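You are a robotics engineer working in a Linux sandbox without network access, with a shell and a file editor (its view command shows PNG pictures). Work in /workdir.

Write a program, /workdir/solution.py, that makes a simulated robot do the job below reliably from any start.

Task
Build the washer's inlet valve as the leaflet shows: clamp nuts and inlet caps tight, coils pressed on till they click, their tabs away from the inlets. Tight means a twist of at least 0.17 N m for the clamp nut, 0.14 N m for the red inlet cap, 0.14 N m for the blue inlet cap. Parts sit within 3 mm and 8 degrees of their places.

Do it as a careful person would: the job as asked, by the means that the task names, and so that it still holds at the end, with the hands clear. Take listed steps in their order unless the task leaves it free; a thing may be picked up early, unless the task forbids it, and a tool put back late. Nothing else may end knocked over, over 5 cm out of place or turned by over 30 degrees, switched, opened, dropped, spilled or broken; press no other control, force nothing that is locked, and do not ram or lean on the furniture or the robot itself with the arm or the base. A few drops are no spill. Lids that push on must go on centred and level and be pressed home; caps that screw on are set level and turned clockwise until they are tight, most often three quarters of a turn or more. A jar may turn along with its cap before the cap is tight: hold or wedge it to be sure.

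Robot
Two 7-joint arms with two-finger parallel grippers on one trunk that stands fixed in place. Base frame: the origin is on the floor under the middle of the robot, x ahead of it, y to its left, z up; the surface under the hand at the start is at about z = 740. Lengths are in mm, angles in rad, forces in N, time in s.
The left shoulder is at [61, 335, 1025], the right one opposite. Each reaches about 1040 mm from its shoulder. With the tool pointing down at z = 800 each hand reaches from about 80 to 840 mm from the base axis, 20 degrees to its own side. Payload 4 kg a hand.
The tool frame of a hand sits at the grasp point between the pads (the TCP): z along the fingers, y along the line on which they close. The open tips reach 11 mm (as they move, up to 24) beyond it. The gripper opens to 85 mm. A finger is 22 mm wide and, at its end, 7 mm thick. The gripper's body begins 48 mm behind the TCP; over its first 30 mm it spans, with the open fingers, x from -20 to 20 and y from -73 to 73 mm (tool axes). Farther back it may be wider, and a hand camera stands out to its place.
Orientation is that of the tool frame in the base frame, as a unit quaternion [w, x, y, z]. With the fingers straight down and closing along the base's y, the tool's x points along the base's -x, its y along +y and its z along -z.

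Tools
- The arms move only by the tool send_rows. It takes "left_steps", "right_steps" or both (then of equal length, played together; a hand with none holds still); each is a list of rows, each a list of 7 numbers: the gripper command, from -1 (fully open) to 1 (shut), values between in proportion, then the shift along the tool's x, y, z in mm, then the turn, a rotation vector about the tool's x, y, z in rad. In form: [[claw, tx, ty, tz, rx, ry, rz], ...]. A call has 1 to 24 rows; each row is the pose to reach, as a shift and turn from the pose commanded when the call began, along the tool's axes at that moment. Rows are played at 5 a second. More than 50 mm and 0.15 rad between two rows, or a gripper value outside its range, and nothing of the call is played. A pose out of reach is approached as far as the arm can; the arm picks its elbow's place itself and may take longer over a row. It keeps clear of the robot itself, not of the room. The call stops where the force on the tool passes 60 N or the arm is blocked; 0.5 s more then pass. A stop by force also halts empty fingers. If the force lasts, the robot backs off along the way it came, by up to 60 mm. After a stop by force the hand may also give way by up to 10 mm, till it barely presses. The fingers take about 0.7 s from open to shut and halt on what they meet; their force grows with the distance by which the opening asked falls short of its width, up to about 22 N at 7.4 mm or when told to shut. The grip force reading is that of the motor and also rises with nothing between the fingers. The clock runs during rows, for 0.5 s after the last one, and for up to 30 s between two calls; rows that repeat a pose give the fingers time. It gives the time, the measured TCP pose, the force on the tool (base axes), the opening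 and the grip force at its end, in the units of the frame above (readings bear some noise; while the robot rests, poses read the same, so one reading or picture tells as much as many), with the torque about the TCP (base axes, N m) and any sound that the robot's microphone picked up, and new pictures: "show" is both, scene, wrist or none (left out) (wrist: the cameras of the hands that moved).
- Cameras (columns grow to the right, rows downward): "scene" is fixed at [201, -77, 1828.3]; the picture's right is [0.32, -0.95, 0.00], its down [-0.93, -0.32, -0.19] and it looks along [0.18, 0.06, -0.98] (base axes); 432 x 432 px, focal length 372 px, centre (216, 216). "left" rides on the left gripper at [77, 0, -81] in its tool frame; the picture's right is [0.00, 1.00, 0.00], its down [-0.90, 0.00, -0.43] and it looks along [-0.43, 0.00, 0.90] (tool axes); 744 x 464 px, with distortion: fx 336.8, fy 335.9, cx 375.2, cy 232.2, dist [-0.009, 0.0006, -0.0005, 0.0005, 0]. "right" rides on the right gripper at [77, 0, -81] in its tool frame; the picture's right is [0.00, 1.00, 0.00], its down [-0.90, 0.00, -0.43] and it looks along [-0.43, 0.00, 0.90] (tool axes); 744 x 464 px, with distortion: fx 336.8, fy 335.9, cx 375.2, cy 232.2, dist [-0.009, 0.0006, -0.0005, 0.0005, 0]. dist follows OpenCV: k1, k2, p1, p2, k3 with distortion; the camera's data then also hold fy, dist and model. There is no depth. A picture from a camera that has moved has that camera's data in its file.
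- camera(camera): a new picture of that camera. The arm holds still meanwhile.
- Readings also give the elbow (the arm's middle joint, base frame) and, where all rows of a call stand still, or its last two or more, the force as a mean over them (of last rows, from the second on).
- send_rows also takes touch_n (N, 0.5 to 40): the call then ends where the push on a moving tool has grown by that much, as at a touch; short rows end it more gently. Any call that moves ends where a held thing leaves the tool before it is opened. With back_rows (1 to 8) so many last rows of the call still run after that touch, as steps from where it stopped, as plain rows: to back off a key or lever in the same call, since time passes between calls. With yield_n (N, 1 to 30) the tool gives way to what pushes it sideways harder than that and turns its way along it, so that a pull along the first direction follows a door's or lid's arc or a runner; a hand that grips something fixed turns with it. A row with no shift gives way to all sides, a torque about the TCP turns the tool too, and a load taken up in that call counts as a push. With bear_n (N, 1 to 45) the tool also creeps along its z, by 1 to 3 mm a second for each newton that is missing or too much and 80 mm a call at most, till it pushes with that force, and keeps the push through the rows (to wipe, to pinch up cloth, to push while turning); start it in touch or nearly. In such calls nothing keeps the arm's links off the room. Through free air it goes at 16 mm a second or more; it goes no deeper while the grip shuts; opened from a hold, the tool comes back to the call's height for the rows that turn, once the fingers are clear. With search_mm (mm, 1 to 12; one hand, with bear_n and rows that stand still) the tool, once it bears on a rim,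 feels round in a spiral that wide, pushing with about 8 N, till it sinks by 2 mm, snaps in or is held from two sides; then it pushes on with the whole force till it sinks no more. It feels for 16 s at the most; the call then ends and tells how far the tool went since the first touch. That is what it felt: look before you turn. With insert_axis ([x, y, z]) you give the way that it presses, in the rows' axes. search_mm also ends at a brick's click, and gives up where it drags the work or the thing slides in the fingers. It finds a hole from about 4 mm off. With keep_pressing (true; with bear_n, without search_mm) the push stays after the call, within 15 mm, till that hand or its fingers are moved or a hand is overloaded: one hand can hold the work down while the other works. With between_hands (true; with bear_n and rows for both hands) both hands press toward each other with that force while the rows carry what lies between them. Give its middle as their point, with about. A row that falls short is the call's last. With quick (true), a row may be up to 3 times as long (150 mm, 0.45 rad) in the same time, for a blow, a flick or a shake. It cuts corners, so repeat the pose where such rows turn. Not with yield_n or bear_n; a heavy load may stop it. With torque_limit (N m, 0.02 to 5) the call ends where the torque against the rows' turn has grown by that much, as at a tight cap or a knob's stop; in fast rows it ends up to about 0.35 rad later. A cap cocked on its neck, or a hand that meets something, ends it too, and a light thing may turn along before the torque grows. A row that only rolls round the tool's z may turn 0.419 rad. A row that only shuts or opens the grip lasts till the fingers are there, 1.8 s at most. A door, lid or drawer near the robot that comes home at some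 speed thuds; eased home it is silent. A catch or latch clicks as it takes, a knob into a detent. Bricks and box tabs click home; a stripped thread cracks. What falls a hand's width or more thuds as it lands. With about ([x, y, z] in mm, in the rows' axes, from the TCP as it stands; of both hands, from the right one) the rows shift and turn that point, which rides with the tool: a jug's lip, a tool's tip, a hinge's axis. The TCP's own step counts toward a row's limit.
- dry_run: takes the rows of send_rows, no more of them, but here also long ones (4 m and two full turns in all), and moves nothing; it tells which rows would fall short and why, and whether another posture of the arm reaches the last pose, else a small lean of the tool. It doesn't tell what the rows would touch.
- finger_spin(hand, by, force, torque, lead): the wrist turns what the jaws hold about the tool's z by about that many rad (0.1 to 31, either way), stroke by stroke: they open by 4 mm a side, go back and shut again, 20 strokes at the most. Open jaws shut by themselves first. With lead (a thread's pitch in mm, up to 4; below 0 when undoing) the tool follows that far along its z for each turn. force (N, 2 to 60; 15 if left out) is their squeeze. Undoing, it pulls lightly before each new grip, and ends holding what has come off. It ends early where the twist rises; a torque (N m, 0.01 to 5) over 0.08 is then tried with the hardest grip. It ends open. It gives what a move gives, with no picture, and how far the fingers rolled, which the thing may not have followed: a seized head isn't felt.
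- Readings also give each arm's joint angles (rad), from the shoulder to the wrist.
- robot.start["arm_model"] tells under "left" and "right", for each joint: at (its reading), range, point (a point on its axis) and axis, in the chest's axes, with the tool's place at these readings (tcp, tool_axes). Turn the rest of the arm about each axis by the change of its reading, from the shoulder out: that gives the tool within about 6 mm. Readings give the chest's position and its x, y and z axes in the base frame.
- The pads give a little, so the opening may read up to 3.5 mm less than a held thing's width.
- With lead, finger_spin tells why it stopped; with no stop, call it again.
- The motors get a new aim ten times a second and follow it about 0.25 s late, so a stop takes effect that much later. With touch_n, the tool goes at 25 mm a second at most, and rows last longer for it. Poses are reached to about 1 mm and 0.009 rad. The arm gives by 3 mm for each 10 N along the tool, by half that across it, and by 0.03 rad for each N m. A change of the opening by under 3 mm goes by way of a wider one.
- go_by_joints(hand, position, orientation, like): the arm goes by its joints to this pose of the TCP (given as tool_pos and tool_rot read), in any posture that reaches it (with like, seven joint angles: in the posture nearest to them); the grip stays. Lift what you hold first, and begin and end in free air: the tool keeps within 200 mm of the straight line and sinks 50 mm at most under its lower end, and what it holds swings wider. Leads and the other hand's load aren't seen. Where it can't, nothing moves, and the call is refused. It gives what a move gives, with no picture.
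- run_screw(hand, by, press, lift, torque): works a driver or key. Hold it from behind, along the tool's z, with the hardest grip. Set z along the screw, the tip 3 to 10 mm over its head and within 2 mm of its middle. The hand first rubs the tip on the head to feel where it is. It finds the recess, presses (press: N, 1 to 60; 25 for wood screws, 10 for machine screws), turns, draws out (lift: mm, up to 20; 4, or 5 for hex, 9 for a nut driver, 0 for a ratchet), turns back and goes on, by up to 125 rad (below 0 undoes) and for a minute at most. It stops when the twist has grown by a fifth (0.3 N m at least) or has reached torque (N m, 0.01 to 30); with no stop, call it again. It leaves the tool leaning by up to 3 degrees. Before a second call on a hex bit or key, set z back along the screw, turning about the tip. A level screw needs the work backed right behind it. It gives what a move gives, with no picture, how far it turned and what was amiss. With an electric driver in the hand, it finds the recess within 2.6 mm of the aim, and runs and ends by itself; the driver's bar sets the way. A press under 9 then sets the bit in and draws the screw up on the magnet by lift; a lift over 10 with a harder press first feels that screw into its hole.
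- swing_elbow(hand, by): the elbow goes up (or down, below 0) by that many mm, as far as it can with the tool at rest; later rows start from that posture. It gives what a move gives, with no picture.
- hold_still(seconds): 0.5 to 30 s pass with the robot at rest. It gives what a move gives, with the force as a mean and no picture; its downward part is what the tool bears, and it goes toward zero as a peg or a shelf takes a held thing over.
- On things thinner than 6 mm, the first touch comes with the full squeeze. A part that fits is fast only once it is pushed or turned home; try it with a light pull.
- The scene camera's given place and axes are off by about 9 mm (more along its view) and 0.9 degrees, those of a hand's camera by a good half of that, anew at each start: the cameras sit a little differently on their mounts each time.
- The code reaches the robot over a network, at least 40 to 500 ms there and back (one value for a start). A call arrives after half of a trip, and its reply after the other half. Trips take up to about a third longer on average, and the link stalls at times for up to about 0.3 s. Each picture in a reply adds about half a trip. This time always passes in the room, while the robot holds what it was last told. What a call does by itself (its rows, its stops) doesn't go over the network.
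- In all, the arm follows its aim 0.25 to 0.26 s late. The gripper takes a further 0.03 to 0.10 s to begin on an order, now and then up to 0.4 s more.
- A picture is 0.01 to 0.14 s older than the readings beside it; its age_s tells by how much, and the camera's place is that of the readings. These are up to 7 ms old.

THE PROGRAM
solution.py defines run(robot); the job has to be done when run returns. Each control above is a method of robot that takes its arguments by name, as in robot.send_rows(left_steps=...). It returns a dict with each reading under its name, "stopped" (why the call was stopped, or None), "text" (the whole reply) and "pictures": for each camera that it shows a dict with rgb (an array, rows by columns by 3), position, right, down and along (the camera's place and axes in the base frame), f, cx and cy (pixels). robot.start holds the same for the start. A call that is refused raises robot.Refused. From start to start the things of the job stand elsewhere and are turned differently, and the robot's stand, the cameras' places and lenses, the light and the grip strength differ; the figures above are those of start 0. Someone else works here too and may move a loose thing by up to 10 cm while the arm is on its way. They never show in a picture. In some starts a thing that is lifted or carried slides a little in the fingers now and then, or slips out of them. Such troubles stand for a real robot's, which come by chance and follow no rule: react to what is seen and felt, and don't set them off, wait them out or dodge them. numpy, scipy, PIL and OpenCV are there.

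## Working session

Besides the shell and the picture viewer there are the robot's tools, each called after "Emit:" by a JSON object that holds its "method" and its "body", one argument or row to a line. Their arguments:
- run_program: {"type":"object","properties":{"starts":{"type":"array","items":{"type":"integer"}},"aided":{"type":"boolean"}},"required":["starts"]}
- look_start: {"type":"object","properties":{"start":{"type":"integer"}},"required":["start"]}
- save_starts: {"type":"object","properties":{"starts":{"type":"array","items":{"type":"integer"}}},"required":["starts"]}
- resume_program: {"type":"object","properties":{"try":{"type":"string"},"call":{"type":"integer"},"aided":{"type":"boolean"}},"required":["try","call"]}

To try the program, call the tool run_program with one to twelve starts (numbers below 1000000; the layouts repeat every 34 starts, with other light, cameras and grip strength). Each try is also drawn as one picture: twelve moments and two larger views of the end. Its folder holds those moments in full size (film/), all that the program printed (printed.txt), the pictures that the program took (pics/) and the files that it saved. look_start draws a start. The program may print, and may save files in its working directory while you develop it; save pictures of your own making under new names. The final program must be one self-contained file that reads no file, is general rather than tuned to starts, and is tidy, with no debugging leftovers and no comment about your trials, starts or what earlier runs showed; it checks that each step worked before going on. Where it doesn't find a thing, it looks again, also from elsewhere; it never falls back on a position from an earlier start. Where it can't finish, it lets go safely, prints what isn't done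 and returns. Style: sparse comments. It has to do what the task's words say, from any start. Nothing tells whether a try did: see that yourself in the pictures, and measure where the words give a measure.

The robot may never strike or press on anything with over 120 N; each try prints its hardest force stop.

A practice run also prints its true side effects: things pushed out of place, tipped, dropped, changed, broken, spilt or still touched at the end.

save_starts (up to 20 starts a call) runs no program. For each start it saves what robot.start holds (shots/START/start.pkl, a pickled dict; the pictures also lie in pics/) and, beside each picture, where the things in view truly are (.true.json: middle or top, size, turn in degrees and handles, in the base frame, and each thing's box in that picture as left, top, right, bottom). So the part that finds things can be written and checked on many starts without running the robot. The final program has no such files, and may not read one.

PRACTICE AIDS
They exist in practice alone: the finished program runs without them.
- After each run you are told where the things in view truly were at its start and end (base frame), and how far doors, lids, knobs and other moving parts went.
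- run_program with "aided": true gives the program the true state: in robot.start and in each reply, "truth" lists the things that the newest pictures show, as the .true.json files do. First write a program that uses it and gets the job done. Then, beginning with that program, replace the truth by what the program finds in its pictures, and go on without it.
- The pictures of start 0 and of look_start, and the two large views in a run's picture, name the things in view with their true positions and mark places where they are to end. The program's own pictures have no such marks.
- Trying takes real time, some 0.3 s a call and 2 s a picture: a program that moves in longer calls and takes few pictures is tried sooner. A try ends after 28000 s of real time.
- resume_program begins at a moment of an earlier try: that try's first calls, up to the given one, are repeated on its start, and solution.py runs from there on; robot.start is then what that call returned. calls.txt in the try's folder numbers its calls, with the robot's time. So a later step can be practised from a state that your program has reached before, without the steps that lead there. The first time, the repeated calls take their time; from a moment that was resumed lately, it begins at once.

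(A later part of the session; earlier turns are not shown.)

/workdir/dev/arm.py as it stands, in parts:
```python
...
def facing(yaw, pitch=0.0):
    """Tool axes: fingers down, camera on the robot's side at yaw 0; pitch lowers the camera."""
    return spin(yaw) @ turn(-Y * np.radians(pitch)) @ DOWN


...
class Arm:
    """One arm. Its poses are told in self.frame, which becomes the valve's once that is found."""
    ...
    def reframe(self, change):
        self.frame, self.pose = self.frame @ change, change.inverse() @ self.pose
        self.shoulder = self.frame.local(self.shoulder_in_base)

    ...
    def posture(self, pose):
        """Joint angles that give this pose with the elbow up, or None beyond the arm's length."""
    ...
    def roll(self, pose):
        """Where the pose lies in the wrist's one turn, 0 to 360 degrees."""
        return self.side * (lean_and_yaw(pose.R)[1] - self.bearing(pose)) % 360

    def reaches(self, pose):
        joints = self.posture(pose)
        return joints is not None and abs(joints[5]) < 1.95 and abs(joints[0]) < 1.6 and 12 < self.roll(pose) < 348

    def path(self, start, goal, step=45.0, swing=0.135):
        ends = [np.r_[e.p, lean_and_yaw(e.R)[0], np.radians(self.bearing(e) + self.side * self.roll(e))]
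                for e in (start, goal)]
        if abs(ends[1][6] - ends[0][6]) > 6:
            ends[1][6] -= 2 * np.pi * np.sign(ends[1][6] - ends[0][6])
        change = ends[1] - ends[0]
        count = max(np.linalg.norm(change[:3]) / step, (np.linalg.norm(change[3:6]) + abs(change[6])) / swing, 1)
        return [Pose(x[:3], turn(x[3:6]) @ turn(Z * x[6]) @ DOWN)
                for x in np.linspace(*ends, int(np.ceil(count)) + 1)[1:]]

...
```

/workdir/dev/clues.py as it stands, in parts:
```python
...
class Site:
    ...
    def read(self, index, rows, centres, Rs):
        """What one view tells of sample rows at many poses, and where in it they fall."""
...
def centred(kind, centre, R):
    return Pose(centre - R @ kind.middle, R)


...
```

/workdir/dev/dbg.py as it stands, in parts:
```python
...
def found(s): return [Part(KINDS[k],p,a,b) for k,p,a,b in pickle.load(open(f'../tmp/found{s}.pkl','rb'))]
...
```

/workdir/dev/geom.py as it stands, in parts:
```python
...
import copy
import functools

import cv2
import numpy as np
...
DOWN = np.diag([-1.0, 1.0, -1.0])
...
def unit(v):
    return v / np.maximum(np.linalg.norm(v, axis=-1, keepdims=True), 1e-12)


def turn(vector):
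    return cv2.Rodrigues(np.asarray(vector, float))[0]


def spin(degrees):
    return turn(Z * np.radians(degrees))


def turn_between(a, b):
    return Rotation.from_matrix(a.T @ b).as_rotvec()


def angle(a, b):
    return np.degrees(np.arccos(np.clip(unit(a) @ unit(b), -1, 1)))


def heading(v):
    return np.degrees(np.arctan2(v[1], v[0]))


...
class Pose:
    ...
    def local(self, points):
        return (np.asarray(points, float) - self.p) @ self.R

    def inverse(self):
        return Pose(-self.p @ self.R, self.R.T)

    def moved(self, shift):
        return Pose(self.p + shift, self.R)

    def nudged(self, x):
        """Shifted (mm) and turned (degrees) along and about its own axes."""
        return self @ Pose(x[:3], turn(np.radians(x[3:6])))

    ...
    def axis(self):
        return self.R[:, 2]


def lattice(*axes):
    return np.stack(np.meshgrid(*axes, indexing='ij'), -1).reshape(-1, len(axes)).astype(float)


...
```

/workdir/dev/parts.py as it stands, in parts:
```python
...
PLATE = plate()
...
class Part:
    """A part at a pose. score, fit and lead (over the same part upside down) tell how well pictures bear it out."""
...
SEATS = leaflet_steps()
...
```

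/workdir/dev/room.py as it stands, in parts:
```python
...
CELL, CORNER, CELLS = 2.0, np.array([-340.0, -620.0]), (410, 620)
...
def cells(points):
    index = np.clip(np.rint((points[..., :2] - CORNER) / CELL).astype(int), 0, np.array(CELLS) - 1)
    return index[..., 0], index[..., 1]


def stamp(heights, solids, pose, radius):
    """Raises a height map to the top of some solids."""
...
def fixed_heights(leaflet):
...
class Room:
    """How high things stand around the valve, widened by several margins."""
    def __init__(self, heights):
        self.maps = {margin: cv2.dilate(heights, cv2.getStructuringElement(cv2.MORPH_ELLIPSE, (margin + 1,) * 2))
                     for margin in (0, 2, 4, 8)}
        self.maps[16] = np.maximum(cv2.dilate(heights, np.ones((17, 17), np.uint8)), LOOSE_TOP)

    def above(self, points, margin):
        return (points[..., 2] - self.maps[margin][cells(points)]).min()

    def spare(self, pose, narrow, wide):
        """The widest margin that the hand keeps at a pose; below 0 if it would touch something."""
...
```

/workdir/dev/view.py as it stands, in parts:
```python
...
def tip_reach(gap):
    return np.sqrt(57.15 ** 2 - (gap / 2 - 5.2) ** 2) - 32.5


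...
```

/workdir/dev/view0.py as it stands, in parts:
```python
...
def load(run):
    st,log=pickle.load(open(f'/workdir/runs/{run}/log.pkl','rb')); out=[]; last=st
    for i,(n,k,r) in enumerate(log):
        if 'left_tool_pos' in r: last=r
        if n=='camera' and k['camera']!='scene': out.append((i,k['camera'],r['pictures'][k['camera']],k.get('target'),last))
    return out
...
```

```bash
cd /workdir/dev && cat exp1.py data.py t2.py t3.py dbg.py ev.sh; ls /workdir /workdir/tmp /workdir/runs | head -120
```

```text
from arm import *  #DEV
import pickle
np.set_printoptions(precision=1,suppress=True,linewidth=200)
V=Pose((536,60,752))
def say(tag,a,r):
    extra={k:v for k,v in r.items() if not k.startswith(('left','right')) and not k.startswith(('chest','stopped')) and k not in('text','pictures','truth','time','stopped')}
    print(tag,'tcp',V.local(a.pose.p),'F',a.force,'gap',a.gap,r.get(a.name+'_gripper_force'),(r['stopped'] or '')[15:70],str(extra)[:400] if extra else '')
def over(a,p,yaw,z=880):
    a.go(Pose([*a.pose.p[:2],max(z,a.pose.p[2])],a.pose.R),step=30)
    a.go(Pose([*p[:2],z],facing(yaw)))
def fine(a,p,yaw,step=10):
    a.go(Pose(p,facing(yaw)),step=step); a.go(Pose(p,facing(yaw)))
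def where(a,name,foot):
    a.grip(85); over(a,np.array(foot)+spin(a.side*90)@[30,0,0],a.side*90,960); T=[t for t in a.robot.camera(camera=a.name)['truth'] if name in t['name']]
    t=min(T,key=lambda t:np.hypot(*(np.array(t['centre'])-foot)[:2])); c=np.array([*t['centre'][:2],t['foot_top_z'][0]],float)
    if 'coil' in name: c-=spin(t['yaw'])@[6,0,0]
    return c,t['yaw']
def pick(a,foot,width,tipz,yaw,name=None):
    if name: foot,_=where(a,name,foot)
    foot=np.array(foot,float); a.grip(width+16)
    over(a,foot,yaw); h=tipz+tip_reach(width)
    fine(a,foot+[0,0,h+20],yaw,20); fine(a,foot+[0,0,h],yaw,5); r=a.grip(0); say('picked',a,r)
    off=facing(yaw).T@(foot-a.pose.p); off[1]=0
    a.go(a.pose.moved([0,0,30]),step=10)
    return off
def put(a,off,seat,yaw,above,**kw):
    seat=V(seat); p=seat-facing(yaw)@off; over(a,p,yaw,max(880,p[2]+above+25)); fine(a,p+[0,0,above],yaw)
    r=a.go(a.pose.moved([0,0,-above-4]),step=1.5,touch_n=3); say('touch foot z %.1f'%(a.pose(off)[2]-752),a,r)
    if kw:
        r=a.play([a.pose]*6,**kw); say('bear foot z %.1f'%(a.pose(off)[2]-752),a,r)
def leave(a,more=8):
    r=a.grip(a.gap+more); r=a.go(a.pose.moved([0,0,45]),step=10)
def snap(a,target=(24,0,50),yaw=180,pitch=25,d=170):
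    a.grip(85); R=facing(yaw,pitch); c=V(target)-R@CAMERA.axis*d; p=c-R@CAMERA.p
    a.go(Pose([*a.pose.p[:2],880],a.pose.R)); a.go(Pose(p,R)); r=a.robot.camera(camera=a.name)
    for t in r['truth']:
        c=V.local(t['centre'])
        if abs(c[0])<64 and abs(c[1])<120 and 'plunger' not in t['name'] and 'diaph' not in t['name']: print('   ',t['name'],c,t['tilt'],np.array(t['foot_top_z'])-752)
    a.go(Pose([*a.pose.p[:2],880],facing(yaw)))
def screw(a,off,lead,torque,by=25):
    for i in range(4):
        r=a.note(a.robot.finger_spin(hand=a.name,by=by,force=15,torque=torque,lead=lead)); say('spin foot z %.1f'%(a.pose(off)[2]-752),a,r); print('     ',a.joints,r['time'],r[a.name+'_torque'],r['stopped'])
        a.claw=1-2*a.gap/85
        if r['stopped']: break
    print(r['text'][-500:])
def run(robot):
    L,R=Arm(robot,'left'),Arm(robot,'right')
    L.go(Pose([400,380,1050],facing(90)))
    off=pick(R,(323,-306,740),25,9,-90); put(R,off,(24.1,95,62),-180,14,bear_n=6); screw(R,off,1.0,0.25); leave(R)
    off=pick(R,(633,-4,752),25,9,-90); put(R,off,(24.1,-95,62),-180,14,bear_n=6,search_mm=2); screw(R,off,1.0,0.35); leave(R)
    snap(R,yaw=-60)
    for yaw,foot,y in ((96,(518,-149,752),48),(-122,(415,-332,740),0),(-108,(545,-256,752),-48)):
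        c=np.array(foot)-spin(yaw+90)@[6,0,0]; yaw=(yaw-90)%360-360; far=-180
        if yaw<-340: yaw=-174; far=0
        off=pick(R,c,29,8,yaw); put(R,off,(24.1,y,80),far,12,bear_n=5,**(dict(search_mm=2) if y else {}))
        for f in (5,8,15,25):
            r=R.play([R.pose]*(12 if f==5 else 5),bear_n=f); say('press %d foot z %.1f'%(f,R.pose(off)[2]-752),R,r)
        r=R.go(R.pose.moved([0,0,10]),step=1,touch_n=30); say('pull foot z %.1f'%(R.pose(off)[2]-752),R,r)
        r=R.play([R.pose]*8,bear_n=20); say('press foot z %.1f'%(R.pose(off)[2]-752),R,r)
        leave(R,6)
    snap(R,yaw=-60)
    for foot,y in (((446,-160,752),40),((533,-206,752),-40)):
        off=pick(R,foot,7,15,-90); put(R,off,(-33.9,y,34),-180+180*0,16,bear_n=6,**(dict(search_mm=2))); r=R.play([R.pose]*8,bear_n=15); say('press foot z %.1f'%(R.pose(off)[2]-752),R,r); leave(R)
    for name,foot,y in (('red inlet',(591,-171,752),40),('blue inlet',(346,-116,752),-40)):
        off=pick(R,foot,34,18,-90); put(R,off,(-33.9,y,36),-180,26,bear_n=6); screw(R,off,2.0,0.22,6); leave(R,2)
    snap(R,yaw=-60)
import os; os.environ['OMP_NUM_THREADS']=os.environ['OPENBLAS_NUM_THREADS']='1'
from room import *
import pickle,glob,json,time,sys
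np.set_printoptions(precision=2,suppress=True,linewidth=200)
RUNS={int(d.split('start')[1]):d for d in sorted(glob.glob('/workdir/runs/01[23]_start*'))}
TV=np.load('/workdir/dev/truevalves.npy')
def unpack(d,mount):
    v=View.__new__(View); v.rgb=cv2.imdecode(d['png'],1); v.f,v.c,v.gap=d['f'],d['c'],d['gap']; v.size=v.rgb.shape[1::-1]
    return v.place(Pose(*d['tool']),mount)
def survey(s,cal=True):
    L=pickle.load(open(RUNS[s]+'/survey.pkl','rb')); out={}
    C=pickle.load(open('/workdir/dev/cal2.pkl','rb')) if cal else None
    for h,d in L.items():
        m=Pose(*d['mount']); f=Pose(*d['frame']); V=[unpack(x,m) for x in d['views']]
        if cal:
            ch,m=C[s,h]; f=f@ch
            for v in V: v.place(ch.inverse()@v.tool,m)
        out[h]=(f,m,V)
    return out
def truth(s):
    T={}
    for c in ('scene','left','right'):
        for t in json.load(open(f'/workdir/shots/{s%34}/pics/000_{c}.true.json'))['things']:
            if 'valve' not in t['name']: T[(t['name'],*t['centre'])]=dict(t,c=np.array(t['centre'])-[*TV[s%34],752])
    return list(T.values())
def crop(v,centre,half,px=200,P=(),img=None,gamma=0.8):
    u=v.project(np.array(centre,float)); s=px/(2*half*v.f[0]/v.pose.local(centre)[2])
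    A=np.array([[1/s,0,u[0]-px/2/s],[0,1/s,u[1]-px/2/s]])
    im=cv2.warpAffine(v.rgb[...,::-1] if img is None else img,A,(px,px),flags=cv2.INTER_CUBIC|cv2.WARP_INVERSE_MAP)
    im=(255*(im/255.)**gamma).astype('uint8')
    if im.ndim==2: im=np.dstack([im]*3)
    if len(P):
        for q in (v.project(P)-u)*s+px/2:
            if abs(q).max()<2*px: cv2.circle(im,tuple(int(x*16) for x in q),10,(255,0,255),-1,cv2.LINE_AA,4)
    return np.ascontiguousarray(im[::-1,::-1])
def grid(T,n,name='/workdir/tmp/a.png'):
    T=list(T)
    while len(T)%n: T.append(T[0]*0)
    cv2.imwrite(name,np.vstack([np.hstack(T[i:i+n]) for i in range(0,len(T),n)]))
def kind_of(name):
    import parts as P
    n=name.split()
    if 'coil' in n: return {'red':P.RED_COIL,'green':P.GREEN_COIL,'blue':P.BLUE_COIL}[n[0]]
    if 'cap' in n: return {'red':P.RED_CAP,'blue':P.BLUE_CAP}[n[0]]
    return {'diaphragm':P.DIAPHRAGM,'plunger':P.PLUNGER,'guide':P.GUIDE,'plate':P.PLATE,'nut':P.NUT,'screen':P.SCREEN}[n[-1]]
def true_pose(t):
    k=kind_of(t['name']); R=spin(t['yaw']+(90 if 'coil' in k.name else 90 if 'plate' in k.name else 0))
    return Pose([*t['c'][:2],t['foot_top_z'][0]-752],R)@Pose((-6 if 'coil' in k.name else 0,0,0))
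LF=pickle.load(open('/workdir/dev/leaf.pkl','rb'))
from data import *
from clues import *
import pickle,os
def studied(s):
    S=survey(s); V=[v for h in S for v in S[h][2][1:]]
    f=f'../tmp/st{s}.pkl'
    if os.path.exists(f):
        for v,a in zip(V,pickle.load(open(f,'rb'))): v.label,v.light,v.slate=a
    else:
        for v in V: study(v,LF[s])
        pickle.dump([(v.label,v.light,v.slate) for v in V],open(f,'wb'))
    return V
if __name__=='__main__':
    T=[]
    for s in (19,33,28,7):
        V=studied(s); t=time.time()
        g=lattice(np.arange(-250,240,2.5),np.arange(-470,450,2.5),[0]).reshape(196,-1,3); g[...,2]=ground(g)
        spots=np.float32([g+h*Z for h in (4,11,18,25)])
        m=vote(V,spots,list(COLOURS),0.8).max(0); print(time.time()-t)
        im=cv2.applyColorMap(np.uint8((m+1)*127),cv2.COLORMAP_VIRIDIS); im=cv2.resize(im,None,fx=2,fy=2)
        for t in truth(s): cv2.circle(im,(int((t['c'][1]+470)*.8),int((t['c'][0]+250)*.8)),16,(0,0,255) if 'plunger' in t['name'] and 'guide' not in t['name'] else (255,255,255))
        T.append(im)
    grid(T,2)
from t2 import *
import clues
def report(s,found,rej=True):
    T=truth(s); out=[]
    for p in found:
        c=p.pose(p.kind.middle+(6*X if 'coil' in p.kind.name else 0)); tilt=angle(p.pose.axis,Z)
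        ts=[t for t in T if kind_of(t['name']) is p.kind]; t=min(ts,key=lambda t:np.linalg.norm(t['c']-c)) if ts else None
        d=np.linalg.norm(t['c']-c) if t else 99
        if d<15: T.remove(t)
        bad=d<15 and (d>2.5 or abs(tilt-t['tilt'])>6) and not(p.kind is PLUNGER and abs(180-tilt-t['tilt'])<6 and d<2.5)
        if bad or (d>=15 and (p.fit<.5 or p.lead<40 or not('cap' in p.kind.name or 'nut' in p.kind.name))) or p.fit<.22 or (p.lead<30 and p.kind not in(PLATE,PLUNGER)): out.append('%s%s %s tilt %.0f/%s d %.1f sc %.0f fit %.2f lead %.0f'%('!! ' if bad else '?? ' if d>=15 and 'cap' not in p.kind.name and 'nut' not in p.kind.name else '',p.kind.name,c.round(),tilt,t['tilt'] if d<15 else '-',min(d,99),p.score,p.fit,p.lead))
    out+=['!! MISSED %s %s %s'%(t['name'],t['c'].round(),t['tilt']) for t in T]
    if rej:
        r=[p for p in clues.REJECTS if p not in found and all(np.linalg.norm(p.centre-q.centre)>15 for q in found)]
        out.append('false: '+', '.join('%s %s %.0f %.2f'%(p.kind.name,p.centre[:2].round(),p.score,p.fit) for p in sorted(r,key=lambda p:-p.score)[:2]))
    return out
if __name__=='__main__':
  for s in map(int,sys.argv[1:]):
    V=studied(s); t=time.time(); clues.REJECTS.clear()
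    found=locate(V,{k:sum(q.kind is k for q in SEATS) for k in KINDS}); pickle.dump([(KINDS.index(p.kind),p.pose,p.score,p.fit) for p in found],open(f'../tmp/found{s}.pkl','wb'))
    print('==',s,len(found),'%.0fs'%(time.time()-t)); print('\n'.join(report(s,found)),flush=True)
from t2 import *
def found(s): return [Part(KINDS[k],p,a,b) for k,p,a,b in pickle.load(open(f'../tmp/found{s}.pkl','rb'))]
def show(V,c,part=None,n=3,half=32,px=180,maps=None):
    site=Site(V,np.array(c,float)); T=[]
    for i in range(n):
        if i>=len(site.views): T+=[np.zeros((px,px,3),'uint8')]*(1+2*(maps is not None)); continue
        v=site.views[i]; P=part.pose(outline(part.kind.solids,part.pose.local(v.pose.p),3.5)[0]) if part else ()
        T.append(crop(v,c,half,px,P))
        if maps is not None:
            for m in (site.maps[i][maps],site.maps[i][10:].max(0)): T.append(cv2.resize(cv2.applyColorMap(np.uint8((m+1)*127),cv2.COLORMAP_VIRIDIS),(px,px)))
    return T
#!/bin/bash
python3 t3.py $1 > /tmp/o1 2>&1 & python3 t3.py $2 > /tmp/o2 2>&1; wait; cat /tmp/o1 /tmp/o2 | sed 's/  */ /g; s/\. / /g; s/\.\]/]/g' | head -c ${3:-5500}
/workdir:
dev
pics
runs
shots
solution.py
start0
tmp

/workdir/runs:
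003_start0
004_start0
005_start0
006_start1
006_start19
006_start4
006_start6
007_start0
008_start11
009_start11
010_start11
011_start11
012_start11
012_start17
013_start1
013_start16
013_start19
013_start2
013_start21
013_start25
013_start28
013_start33
013_start4
013_start6
013_start7
013_start8

/workdir/tmp:
a.png
a.py
b.png
found1.pkl
found11.pkl
found16.pkl
found17.pkl
found19.pkl
found2.pkl
found21.pkl
found25.pkl
found28.pkl
found33.pkl
found4.pkl
found6.pkl
found7.pkl
found8.pkl
p0.png
p1.png
scenes0.png
scenes1.png
scenes2.png
st1.pkl
st11.pkl
st16.pkl
st17.pkl
st19.pkl
st2.pkl
st21.pkl
st25.pkl
st28.pkl
st33.pkl
st4.pkl
st6.pkl
st7.pkl
st8.pkl
tab.py
tones.npy
```

View /workdir/start0/pics/000_scene.png

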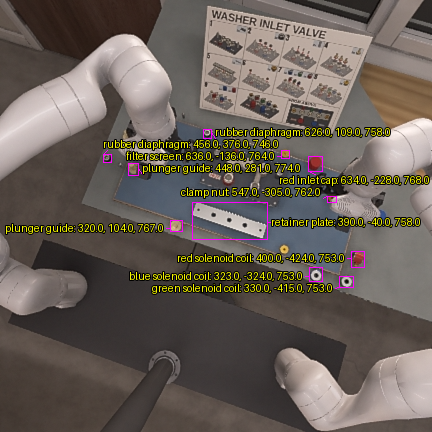

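```bash
cd /workdir/dev && df -h /workdir | tail -1 && cat > plan.py <<'EOF'
from room import *  #DEV
from clues import *  #DEV


# ---------------------------------------------------------------- planning

MOST_LEAN = 64
PAD_SPOTS = lattice(np.arange(-15, 15.1, 1.5), [0], np.arange(-24, 10, 1.5))


class Move:
    """A way to take a part: tool is the TCP's pose and width the part's there.

    rest is the tilt at which it is to be set down on the mat, or None if it goes straight to its seat.
    """

    def __init__(self, arm, part, tool, width, opening, rest=None):
        self.arm, self.part, self.tool, self.width, self.opening, self.rest = arm, part, tool, width, opening, rest
        self.held = tool.inverse() @ part.pose


def way_up(tool):
    """The steepest direction in which the open fingers slide off what is between them."""
    return unit(Z - tool.R[2, 1] * tool.R[:, 1])


def breadth(kind, held):
    return 2 * np.abs(held(kind.hull)[:, 1]).max()


def clear_opening(arm, room, kind, tool, held, width):
    """The opening with which the hand best gets to a pose, and the margin it keeps (below 0 if it can't)."""
    if not (arm.reaches(tool) and arm.reaches(tool.moved(80 * way_up(tool)))):
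        return 0, -1
    openings = [min(85, breadth(kind, held) + extra) for extra in (14, 10, 6)]
    margins = [min(room.spare(tool.moved(h * way_up(tool)), width, opening) for h in (0, 20)) for opening in openings]
    best = np.argmax([min(margin, 4) - 10 * (margin < 0) - 1.1 * i for i, margin in enumerate(margins)])
    return openings[best], margins[best]


def seat_tools(arm, room, seat, held, width):
    """(cost, pose) for each pose of the tool that puts the held part on its seat, best first."""
    options = []
    for yaw in range(0, 360, 15 if seat.kind.turned else 180 if seat.kind is PLATE else 360):
        tool = seat.pose @ Pose(R=spin(yaw)) @ held.inverse()
        if arm.reaches(tool) and arm.reaches(tool.moved(90 * Z)):
            margin = room.spare(tool.moved(Z), width, width + 6)
            options.append((abs(arm.roll(tool) - 180) / 45 - min(margin, 4) + 20 * (margin < 0), tool))
    return sorted(options, key=lambda option: option[0])


def strain(arm, tool):
    """A cost for working far across the body, and for changing the hand's place or turn."""
    return (max(0, -arm.side * tool.p[1]) / 40 + min(np.linalg.norm(tool.p - arm.pose.p), 300) / 300
            + min(np.linalg.norm(turn_between(arm.pose.R, tool.R)), 0.5) * 2)


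def direct_move(arms, room, part, seat):
    """The best hold from above with which an upright part can go straight to its seat."""
    kind, options = part.kind, []
    if angle(part.pose.axis, Z) > (25 if kind is PLATE else 1):
        return None
    width = 2 * kind.bands[0][0]
    if kind is PLATE:
        holds = [(yaw, shift, abs(shift) / 4) for yaw in (90, 270) for shift in (0, 12, -12, 24, -24)]
    elif kind.turned:
        holds = [(yaw, 0, 0) for yaw in range(0, 360, 15)]
    else:
        holds = [(yaw + skew, 0, abs(skew) / 4) for yaw in (0, 180) for skew in (0, 12, -12)]
    for arm in arms:
        for yaw, shift, cost in holds:
            hold = Pose((0, shift, kind.tips + tip_reach(width)), facing(yaw))
            tool = part.pose @ hold
            opening, margin = clear_opening(arm, room, kind, tool, hold.inverse(), width)
            if margin >= 0 and (kind.turned or seat_tools(arm, room, seat, hold.inverse(), width)):
                cost += strain(arm, tool) + abs(arm.roll(tool) - 180) / 150 - 1.5 * min(margin, 5) - opening / 3
                options.append((cost, Move(arm, part, tool, width, opening)))
    return min(options, key=lambda option: option[0])[1] if options else None


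def pad_places(kind, R):
    """Rows (place of the TCP, width, cost) of the holds that the pads can take with tool axes R, in the part's frame."""
    rows, skin = [], kind.skin @ R
    for radius, low, high in kind.bands:
        tip, heights = tip_reach(2 * radius), np.linspace(low, high, 24)
        line = heights[:, None] * R[2]
        places = line.mean(0) - PAD_SPOTS - tip * Z
        q = line - places[:, None]
        on_pad = (np.abs(q[..., 0]) < 11) & (q[..., 2] < tip)
        overlap = on_pad.mean(1) * (high - low)
        off_middle = np.abs(on_pad @ heights / np.maximum(on_pad.sum(1), 1) - kind.middle[2])
        q = skin[np.abs(skin[:, 1]) > radius + 0.3] - places[:, None]
        good = (overlap > 4.4) & ~((np.abs(q[..., 0]) < 13) & (q[..., 2] < tip + 2)).any(1)
        cost = 40 / np.clip(overlap, 1, 14) + off_middle / 6 + np.abs(PAD_SPOTS[:, 0]) / 20
        rows.append(np.c_[places @ R.T, np.full(len(places), 2 * radius), cost][good])
    return np.vstack(rows)


def resting(kind, held, tilt):
    """The tool's pose that rests the held part at this tilt on level ground, its middle over the origin."""
    pitch = np.degrees(np.arctan2(held.axis[0], -held.axis[2]))
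    pitch = min(((pitch + sign * tilt + 180) % 360 - 180 for sign in (1, -1)), key=abs)
    R = facing(0, -pitch)
    return Pose(-(R @ held(kind.middle)) * [1, 1, 0] - (held(kind.hull) @ R[2]).min() * Z, R)


def rests(arm, room, kind, held, width, tilt, near):
    """Poses of the tool that set the held part down on bare mat, best first."""
    spots = lattice(np.arange(-170, 81, 15), np.arange(-330, 331, 15), [0])
    free = room.bare[cells(spots)]
    cost = np.linalg.norm(spots - near, axis=1) / 12 - np.minimum(free, 55) + np.maximum(0, -arm.side * spots[:, 1]) / 4
    tool = resting(kind, held, tilt)
    for spot in [spots[i] for i in np.argsort(cost) if free[i] > min(kind.radius, 22) + 10][:60]:
        tools = [tool for tool in (Pose(spot, spin(yaw)) @ tool for yaw in range(0, 360, 30)) if arm.reaches(tool)]
        for pose in sorted(tools, key=arm.effort):
            if (room.above((pose @ held)(kind.skin), 8) > -1 and arm.reaches(pose.moved(80 * Z))
                    and room.spare(pose, width, min(85, breadth(kind, held) + 10)) >= 4):
                yield pose


def side_moves(arms, room, part, tilt):
    """Moves, best first, that take a part as it lies and let it be set down at a tilt."""
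    kind, options = part.kind, []
    level = heading(part.pose.R[2]) if angle(part.pose.axis, Z) > 1 else 0
    for yaw, pitch in lattice(level + np.arange(0, 360, 15), np.arange(-180, 180, 7.5)):
        R = facing(yaw, pitch)
        world = part.pose.R @ R
        down = resting(kind, Pose(R=R.T), tilt)
        leans = np.array([angle(world[:, 2], -Z), angle(down.axis, -Z)])
        if leans.max() > MOST_LEAN or abs(world[2, 1]) > 0.6:
            continue
        rows = pad_places(kind, R)
        y, tip = rows[:, 3:4] / 2, tip_reach(rows[:, 3:4])
        ends = lattice((-11, 0, 11), (-1, 1), (0, 7, 14))
        corners = np.stack(np.broadcast_arrays(ends[:, 0], ends[:, 1] * (y + ends[:, 2]), tip), -1) @ R.T + rows[:, None, :3]
        points = part.pose(corners)
        good = ((points[..., 2] - room.maps[2][cells(points)]).min(1) > 1.0) & (down(corners @ R)[..., 2].min(1) > 2.0)
        if good.any():
            *place, width, cost = rows[good][rows[good, 4].argmin()]
            options.append((cost + ((leans / 35) ** 2).sum() + 8 * abs(world[2, 1]), Pose(place, R), width))
    moves = []
    for cost, hold, width in options:
        for arm in arms:
            tool = part.pose @ hold
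            opening, margin = clear_opening(arm, room, kind, tool, hold.inverse(), width)
            if margin >= 0:
                cost_here = cost + strain(arm, tool) + arm.effort(tool) - min(margin, 4)
                moves.append((cost_here, Move(arm, part, tool, width, opening, tilt)))
    return [move for _, move in sorted(moves, key=lambda option: option[0])]


def side_move(arms, room, part, tilt):
    for move in side_moves(arms, room, part, tilt)[:12]:
        if next(good_rests(arms, room, move, move.held), None):
            return move
    return None


def good_rests(arms, room, move, held):
    """Where to set a part down; one that is laid on its side must be easy to stand up from there."""
    kind = move.part.kind
    for tool in rests(move.arm, room, kind, held, move.width, move.rest, move.part.centre):
        part = Part(kind, tool @ held)
        toward = heading(part.pose.axis)
        next_tool = Pose(part.centre, facing(toward + 180, kind.lying / 2))
        next_tools = [pose @ Pose(-tip_reach(move.width) * Z) for pose in (next_tool, next_tool @ Pose(R=spin(180)))]
        if move.rest == 0 or any(arm.reaches(pose) and arm.effort(pose) < 2 and room.spare(pose.moved(8 * Z), 10, 50) >= 2
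                                 for arm in arms for pose in next_tools):
            yield tool
EOF
python3 - <<'EOF'
import re
s=open('/workdir/dev/arm.py').read()
s=s.replace('''    def path(self, start''','''    def effort(self, pose):
        """A cost that grows toward the limits of the joints and toward a straight wrist."""
        joints = self.posture(pose)
        return (max(0, abs(joints[5]) - 1.5) * 6 + max(0, 0.45 - abs(joints[5])) * 12 + max(0, 0.8 - joints[3]) * 5
                + max(0, joints[3] - 2.2) * 6 + abs(joints[4]) + max(0, abs(self.roll(pose) - 180) - 130) / 20)

    def path(self, start''')
open('/workdir/dev/arm.py','w').write(s)
s=open('/workdir/dev/room.py').read()
s=s.replace('''LOOSE_TOP)

    def above''','''LOOSE_TOP)
        self.bare = CELL * cv2.distanceTransform(np.uint8(np.abs(heights) < 0.5), cv2.DIST_L2, 3)

    def above''')
open('/workdir/dev/room.py','w').write(s)
EOF
cat > tp.py <<'EOF'
from dbg import *
from plan import *
class Fake:
    start=pickle.load(open('/workdir/shots/0/start.pkl','rb'))
def setup(s):
    arms=[Arm(Fake,h) for h in ('left','right')]
    for a in arms:
        a.reframe(Pose([*TV[s%34],752])); a.pose=Pose(a.frame.local([340,a.side*470,1060]),facing(a.side*90))
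    return arms
def room_of(fixed,parts):
    h=fixed.copy()
    for p in parts: stamp(h,p.kind.solids,p.pose,p.kind.radius*2)
    return Room(h)
if __name__=='__main__':
  for s in map(int,sys.argv[1:]):
    arms=setup(s); fixed=fixed_heights(LF[s]); P=found(s)
    for p in P:
        if angle(p.pose.axis,Z)<5: p.pose=Pose(p.pose.p,spin(heading(p.pose.R[:,0])))
    done=[]
    for seat in SEATS:
        c=[p for p in P if p.kind is seat.kind]
        if not c: continue
        p=c[0]; P.remove(p); room=room_of(fixed,P+done); t=time.time()
        m=direct_move(arms,room,p,seat)
        if m:
            st=seat_tools(m.arm,room,seat,m.held,m.width); mg=room.spare(m.tool,m.width,m.opening)
            if mg<4 or st[0][0]>3: print(s,p.kind.name,'direct margin',mg,round(m.opening-m.width),'seat cost %.1f'%st[0][0])
        else:
            m=side_move(arms,room,p,0) or side_move(arms,room,p,p.kind.lying)
            if m:
                r=next(good_rests(arms,room,m,m.held))
                print(s,p.kind.name,p.centre.round(),'tilt %.0f'%angle(p.pose.axis,Z),m.arm.name,'rest',m.rest,'lean %.0f->%.0f'%(angle(m.tool.axis,-Z),angle(r.axis,-Z)),'roll %.0f'%np.degrees(np.arcsin(m.tool.R[2,1])),'w',m.width,'eff %.1f %.1f'%(m.arm.effort(m.tool),m.arm.effort(r)),(r@m.held).p.round(),'res %.0f'%angle((r@m.held).axis,Z),'%.1fs'%(time.time()-t))
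            else: print(s,p.kind.name,p.centre.round(),'tilt %.0f'%angle(p.pose.axis,Z),'NONE')
        done.append(seat)
EOF
python3 tp.py 19 33 1 2 4 6 8 28 7 11 16 17 21 25 2>&1 | sed 's/  */ /g; s/\. / /g; s/\.\]/]/g' | head -c 7000
```

```text
/dev/vda        252G  2.4G   79G   3% /
19 diaphragm [112 131 0] tilt 49 left rest 0 lean 3->53 roll 0 w 23.8 eff 0.0 0.5 [ 40 180 0] res 0 0.3s
19 diaphragm [-206 312 -0] tilt 41 left rest 0 lean 4->45 roll -0 w 23.8 eff 0.7 0.5 [-125 285 0] res 0 0.6s
19 diaphragm [-17 362 -0] tilt 87 left rest 90 lean 3->0 roll -0 w 23.8 eff 0.1 0.0 [ 25 279 12] res 90 0.5s
19 plunger [-38 279 12] tilt 179 NONE
19 plunger [142 44 -0] tilt 0 left rest 0 lean 8->8 roll 0 w 8.0 eff 0.3 0.1 [ 40 180 -0] res 0 0.8s
19 plunger guide [-95 408 0] tilt 106 left rest 0 lean 54->52 roll -0 w 13.0 eff 0.9 0.5 [-110 285 0] res 0 0.3s
19 retainer plate direct margin 2 6 seat cost -2.7
Traceback (most recent call last):
 File "/workdir/dev/tp.py", line 27, in <module>
 if mg<4 or st[0][0]>3: print(s,p.kind.name,'direct margin',mg,round(m.opening-m.width),'seat cost %.1f'%st[0][0])
 ~~^^^
IndexError: list index out of range
```

```bash
cd /workdir/dev && python3 - <<'EOF'
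s=open('plan.py').read()
s=s.replace('''    for arm in arms:
        for yaw, shift, cost in holds:''','''    for arm in arms:
        if not seat_tools(arm, room, seat, Pose((0, 0, kind.tips + tip_reach(width)), facing(holds[0][0])).inverse(), width) \\
                and kind.turned:
            continue
        for yaw, shift, cost in holds:''')
i=s.index('def side_move(')
s=s[:i]+'''def good_rests(arms, room, move, seat):
    """Where to set the part down so that it can go on from there: to its seat, or from its side to its foot."""
    kind = move.part.kind
    for tool in itertools.islice(rests(move.arm, room, kind, move.held, move.width, move.rest, move.part.centre), 0, 240, 2):
        part = Part(kind, tool @ move.held)
        if move.rest:
            ahead = Pose(part.centre + 8 * Z, facing(heading(part.pose.axis) + 180, kind.lying / 2)).nudged((0, 0, -22, 0, 0, 0))
            good = any(arm.reaches(pose) and arm.effort(pose) < 2 and room.spare(pose, 10, 50) >= 2
                       for arm in arms for pose in (ahead, ahead @ Pose(R=spin(180))))
        else:
            good = not seat or direct_move(arms, room, part, seat)
        if good:
            yield tool


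def best_move(arms, room, part, seat=None):
    """The next move that brings a part nearer to its seat; with no seat, one that gets it out of the way."""
    move = seat and direct_move(arms, room, part, seat)
    for tilt in () if move else (0, part.kind.lying):
        for option in side_moves(arms, room, part, tilt)[:10]:
            if next(good_rests(arms, room, option, seat), None):
                return option
    return move
'''
open('plan.py','w').write(s)
s=open('geom.py').read()
s=s.replace('import functools\n','import functools\nimport itertools\n')
open('geom.py','w').write(s)
s=open('tp.py').read()
s=s.replace("        if angle(p.pose.axis,Z)<5:","        if p.kind is PLUNGER and p.pose.axis[2]<0: p.pose=centred(PLUNGER,p.centre,p.pose.R@DOWN)\n        if angle(p.pose.axis,Z)<5:")
s=s.replace("m=side_move(arms,room,p,0) or side_move(arms,room,p,p.kind.lying)","m=best_move(arms,room,p,seat)").replace("good_rests(arms,room,m,m.held)","good_rests(arms,room,m,seat)")
open('tp.py','w').write(s)
EOF
python3 tp.py 19 33 1 2 4 6 8 28 7 11 16 17 21 25 2>&1 | sed 's/  */ /g; s/\. / /g; s/\.\]/]/g' | head -c 9000
```

```text
19 diaphragm [112 131 0] tilt 49 left rest 0 lean 3->53 roll 0 w 23.8 eff 0.0 0.5 [ 40 180 0] res 0 0.5s
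19 diaphragm [-206 312 -0] tilt 41 left rest 0 lean 4->45 roll -0 w 23.8 eff 0.7 0.5 [-125 285 0] res 0 0.6s
19 diaphragm [-17 362 -0] tilt 87 left rest 90 lean 3->0 roll -0 w 23.8 eff 0.1 0.0 [ 28 280 12] res 90 0.5s
19 plunger [142 44 -0] tilt 0 left rest 0 lean 8->8 roll 0 w 8.0 eff 0.3 0.1 [ 40 180 -0] res 0 0.8s
19 plunger guide [-95 408 0] tilt 106 left rest 0 lean 54->52 roll -0 w 13.0 eff 0.9 0.5 [-110 285 0] res 0 0.4s
19 retainer plate direct margin 2 6 seat cost -2.7
19 clamp nut [ -0 -199 10] tilt 0 right rest 90 lean 45->45 roll 0 w 24.8 eff 0.6 0.6 [ -10 -187 12] res 90 14.7s
19 green coil [-213 -132 8] tilt 35 right rest 0 lean 26->38 roll -24 w 30.0 eff 1.1 0.4 [-125 -135 0] res 0 0.5s
19 blue coil direct margin 8 13 seat cost 3.4
19 filter screen [-220 60 -1] tilt 78 right rest 0 lean 18->60 roll 0 w 6.8 eff 0.6 1.1 [-125 0 0] res 0 0.3s
19 blue inlet cap [-164 -370 10] tilt 25 right rest 0 lean 2->23 roll 0 w 34.4 eff 0.4 0.0 [-125 -285 0] res 0 0.9s
33 green coil [ 134 -198 3] tilt 91 right rest 90 lean 16->8 roll -15 w 30.0 eff 0.3 0.1 [ -5 -182 20] res 90 0.5s
1 diaphragm [112 140 -0] tilt 57 left rest 0 lean 12->45 roll -0 w 23.8 eff 0.1 0.6 [ 40 180 0] res 0 0.5s
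1 plunger [114 80 -1] tilt 0 left rest 0 lean 0->0 roll 0 w 8.0 eff 0.0 0.0 [ 40 180 -0] res 0 1.2s
1 plunger [-5 45 15] tilt 87 NONE
1 retainer plate [-194 126 -1] tilt 18 left rest 0 lean 34->30 roll -18 w 40.8 eff 1.1 0.4 [-125 120 0] res 0 1.4s
1 red coil direct margin 0 5 seat cost 0.9
1 green coil direct margin 8 13 seat cost 3.0
1 blue coil direct margin 8 13 seat cost 3.1
1 filter screen [ -91 -312 13] tilt 5 right rest 0 lean 5->0 roll -1 w 6.8 eff 0.6 1.8 [ -95 -285 0] res 0 1.4s
2 plunger guide [-218 158 14] tilt 23 left rest 0 lean 0->23 roll -0 w 13.0 eff 0.2 0.0 [-125 180 0] res 0 1.2s
2 clamp nut [ 66 -220 10] tilt 0 right rest 0 lean 0->0 roll 0 w 24.8 eff 0.3 0.0 [ -35 -180 0] res 0 1.0s
2 clamp nut [ 128 -175 -2] tilt 0 right rest 0 lean 15->15 roll 0 w 24.8 eff 0.0 0.0 [ -35 -180 0] res 0 0.9s
2 red coil [ 139 -271 3] tilt 0 right rest 0 lean 15->15 roll 0 w 30.0 eff 0.0 0.2 [ -35 -180 0] res 0 0.8s
2 green coil [ 60 -381 2] tilt 0 right rest 0 lean 0->0 roll 0 w 30.0 eff 0.0 0.0 [ -80 -285 0] res 0 0.7s
2 blue coil [ -5 -245 14] tilt 0 right rest 0 lean 0->0 roll 0 w 30.0 eff 0.0 0.0 [ -35 -225 0] res 0 1.9s
2 red inlet cap [ -25 -393 6] tilt 90 right rest 0 lean 30->60 roll 0 w 34.4 eff 0.6 1.0 [ -95 -285 0] res 0 1.1s
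4 plunger direct margin 0 14 seat cost -3.9
4 plunger guide [127 40 14] tilt 21 left rest 0 lean 1->22 roll 0 w 13.0 eff 0.5 0.4 [ 40 180 0] res 0 1.1s
4 clamp nut [ 74 -388 -1] tilt 178 right rest 90 lean 53->38 roll 2 w 24.8 eff 1.1 0.2 [ -57 -290 12] res 90 0.6s
4 green coil [130 -46 3] tilt 92 right rest 90 lean 20->15 roll 15 w 30.0 eff 0.8 0.3 [ -80 -167 19] res 90 0.5s
6 plunger guide [125 257 15] tilt 24 left rest 0 lean 1->23 roll 0 w 13.0 eff 0.0 0.4 [ 40 255 0] res 0 1.2s
6 red coil direct margin 2 13 seat cost 1.5
6 green coil [ 36 -365 2] tilt 0 right rest 0 lean 8->8 roll 0 w 30.0 eff 0.2 0.0 [ 25 -285 0] res 0 0.7s
6 blue inlet cap [ 146 -163 5] tilt 91 right rest 90 lean 1->0 roll -0 w 34.4 eff 0.0 0.0 [ 40 -164 17] res 90 0.6s
8 plunger [-185 358 -1] tilt 0 left rest 0 lean 8->8 roll 0 w 8.0 eff 0.2 0.0 [-125 285 -0] res 0 1.1s
8 plunger guide [-103 371 15] tilt 25 left rest 0 lean 2->23 roll -0 w 13.0 eff 0.1 0.1 [-110 285 0] res 0 1.4s
8 clamp nut direct margin 2 14 seat cost -3.9
8 red coil [-213 -233 2] tilt 0 right rest 0 lean 15->15 roll 0 w 30.0 eff 0.3 0.0 [-110 -255 0] res 0 0.7s
8 green coil direct margin 8 13 seat cost 3.3
8 blue inlet cap [-120 -391 6] tilt 90 right rest 0 lean 38->52 roll 0 w 34.4 eff 0.6 0.8 [-125 -285 0] res 0 0.3s
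28 plunger guide [160 148 0] tilt 106 left rest 107 lean 14->13 roll 0 w 13.0 eff 0.1 0.6 [ 50 162 19] res 107 0.8s
28 plunger guide [-215 136 15] tilt 28 left rest 0 lean 2->30 roll -0 w 13.0 eff 0.0 0.1 [-125 195 0] res 0 1.8s
28 clamp nut [-149 -374 -2] tilt 0 right rest 0 lean 0->0 roll 0 w 24.8 eff 0.3 0.0 [ -80 -210 0] res 0 2.1s
28 blue coil direct margin 0 5 seat cost 3.6
7 diaphragm [112 -32 0] tilt 51 left rest 0 lean 9->60 roll -0 w 23.8 eff 0.1 0.8 [ 40 180 0] res 0 0.5s
7 plunger [113 71 -1] tilt 0 left rest 0 lean 0->0 roll 0 w 8.0 eff 0.0 0.0 [ 40 180 -0] res 0 1.1s
7 plunger guide [159 137 -0] tilt 107 left rest 107 lean 5->6 roll -0 w 13.0 eff 0.1 0.1 [ 50 162 19] res 107 0.7s
7 retainer plate [-193 69 0] tilt 22 right rest 0 lean 22->0 roll 22 w 40.8 eff 0.6 0.0 [-140 -60 0] res 0 1.4s
7 red coil [ 147 -223 2] tilt 0 right rest 0 lean 8->8 roll 0 w 30.0 eff 0.0 0.1 [ 10 -180 0] res 0 2.1s
7 green coil [ -70 -374 2] tilt 0 right rest 0 lean 0->0 roll 0 w 30.0 eff 0.0 0.0 [ -5 -285 0] res 0 0.6s
16 plunger [146 310 -0] tilt 0 left rest 0 lean 8->8 roll 0 w 8.0 eff 0.1 0.0 [ 40 285 -0] res 0 1.0s
16 plunger [-30 374 -0] tilt 0 NONE
16 plunger guide [-157 303 22] tilt 0 left rest 0 lean 0->0 roll 0 w 13.0 eff 0.0 0.0 [-125 195 0] res 0 3.4s
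16 clamp nut [ -73 -196 10] tilt 0 right rest 0 lean 0->0 roll 0 w 24.8 eff 0.0 0.0 [ -80 -180 0] res 0 1.5s
16 red coil [-162 -378 2] tilt 0 right rest 0 lean 0->0 roll 0 w 30.0 eff 0.0 0.0 [ -95 -195 0] res 0 1.6s
16 green coil [ 92 -383 3] tilt 90 right rest 90 lean 0->0 roll -0 w 30.0 eff 0.0 0.0 [ 38 -285 15] res 90 0.3s
16 blue coil [140 32 3] tilt 86 left rest 90 lean 12->8 roll -0 w 30.0 eff 1.1 0.1 [ 40 167 15] res 90 0.4s
16 blue inlet cap [ 125 -249 10] tilt 23 right rest 0 lean 7->30 roll 0 w 34.4 eff 0.0 0.5 [ 40 -255 0] res 0 0.6s
17 diaphragm [-164 360 -0] tilt 42 left rest 0 lean 4->38 roll -0 w 23.8 eff 0.2 0.2 [-110 285 0] res 0 0.4s
17 plunger direct margin 0 14 seat cost -3.8
17 clamp nut [ 11 -325 10] tilt 0 right rest 0 lean 0->0 roll 0 w 24.8 eff 0.0 0.0 [ -20 -225 0] res 0 2.7s
17 red coil [-215 -256 6] tilt 24 right rest 0 lean 6->30 roll -0 w 30.0 eff 0.1 0.1 [-125 -240 0] res 0 0.6s
17 green coil [-198 -365 7] tilt 35 right rest 0 lean 28->7 roll -17 w 30.0 eff 0.8 0.2 [-125 -240 0] res 0 0.5s
21 diaphragm [114 84 -1] tilt 41 left rest 0 lean 4->37 roll -0 w 23.8 eff 0.0 0.6 [ 40 180 0] res 0 0.4s
21 red coil [ 29 -397 2] tilt 0 right rest 0 lean 0->0 roll 0 w 30.0 eff 0.0 0.0 [ 40 -255 0] res 0 0.7s
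21 blue coil direct margin 8 13 seat cost 3.2
21 blue inlet cap [ 146 -309 6] tilt 91 right rest 90 lean 1->0 roll 0 w 34.4 eff 0.0 0.0 [ 40 -269 17] res 90 0.5s
25 diaphragm [114 -27 -0] tilt 41 right rest 0 lean 4->38 roll -0 w 23.8 eff 0.0 0.5 [ 40 -180 0] res 0 0.4s
25 blue coil direct margin 4 13 seat cost 3.5
```

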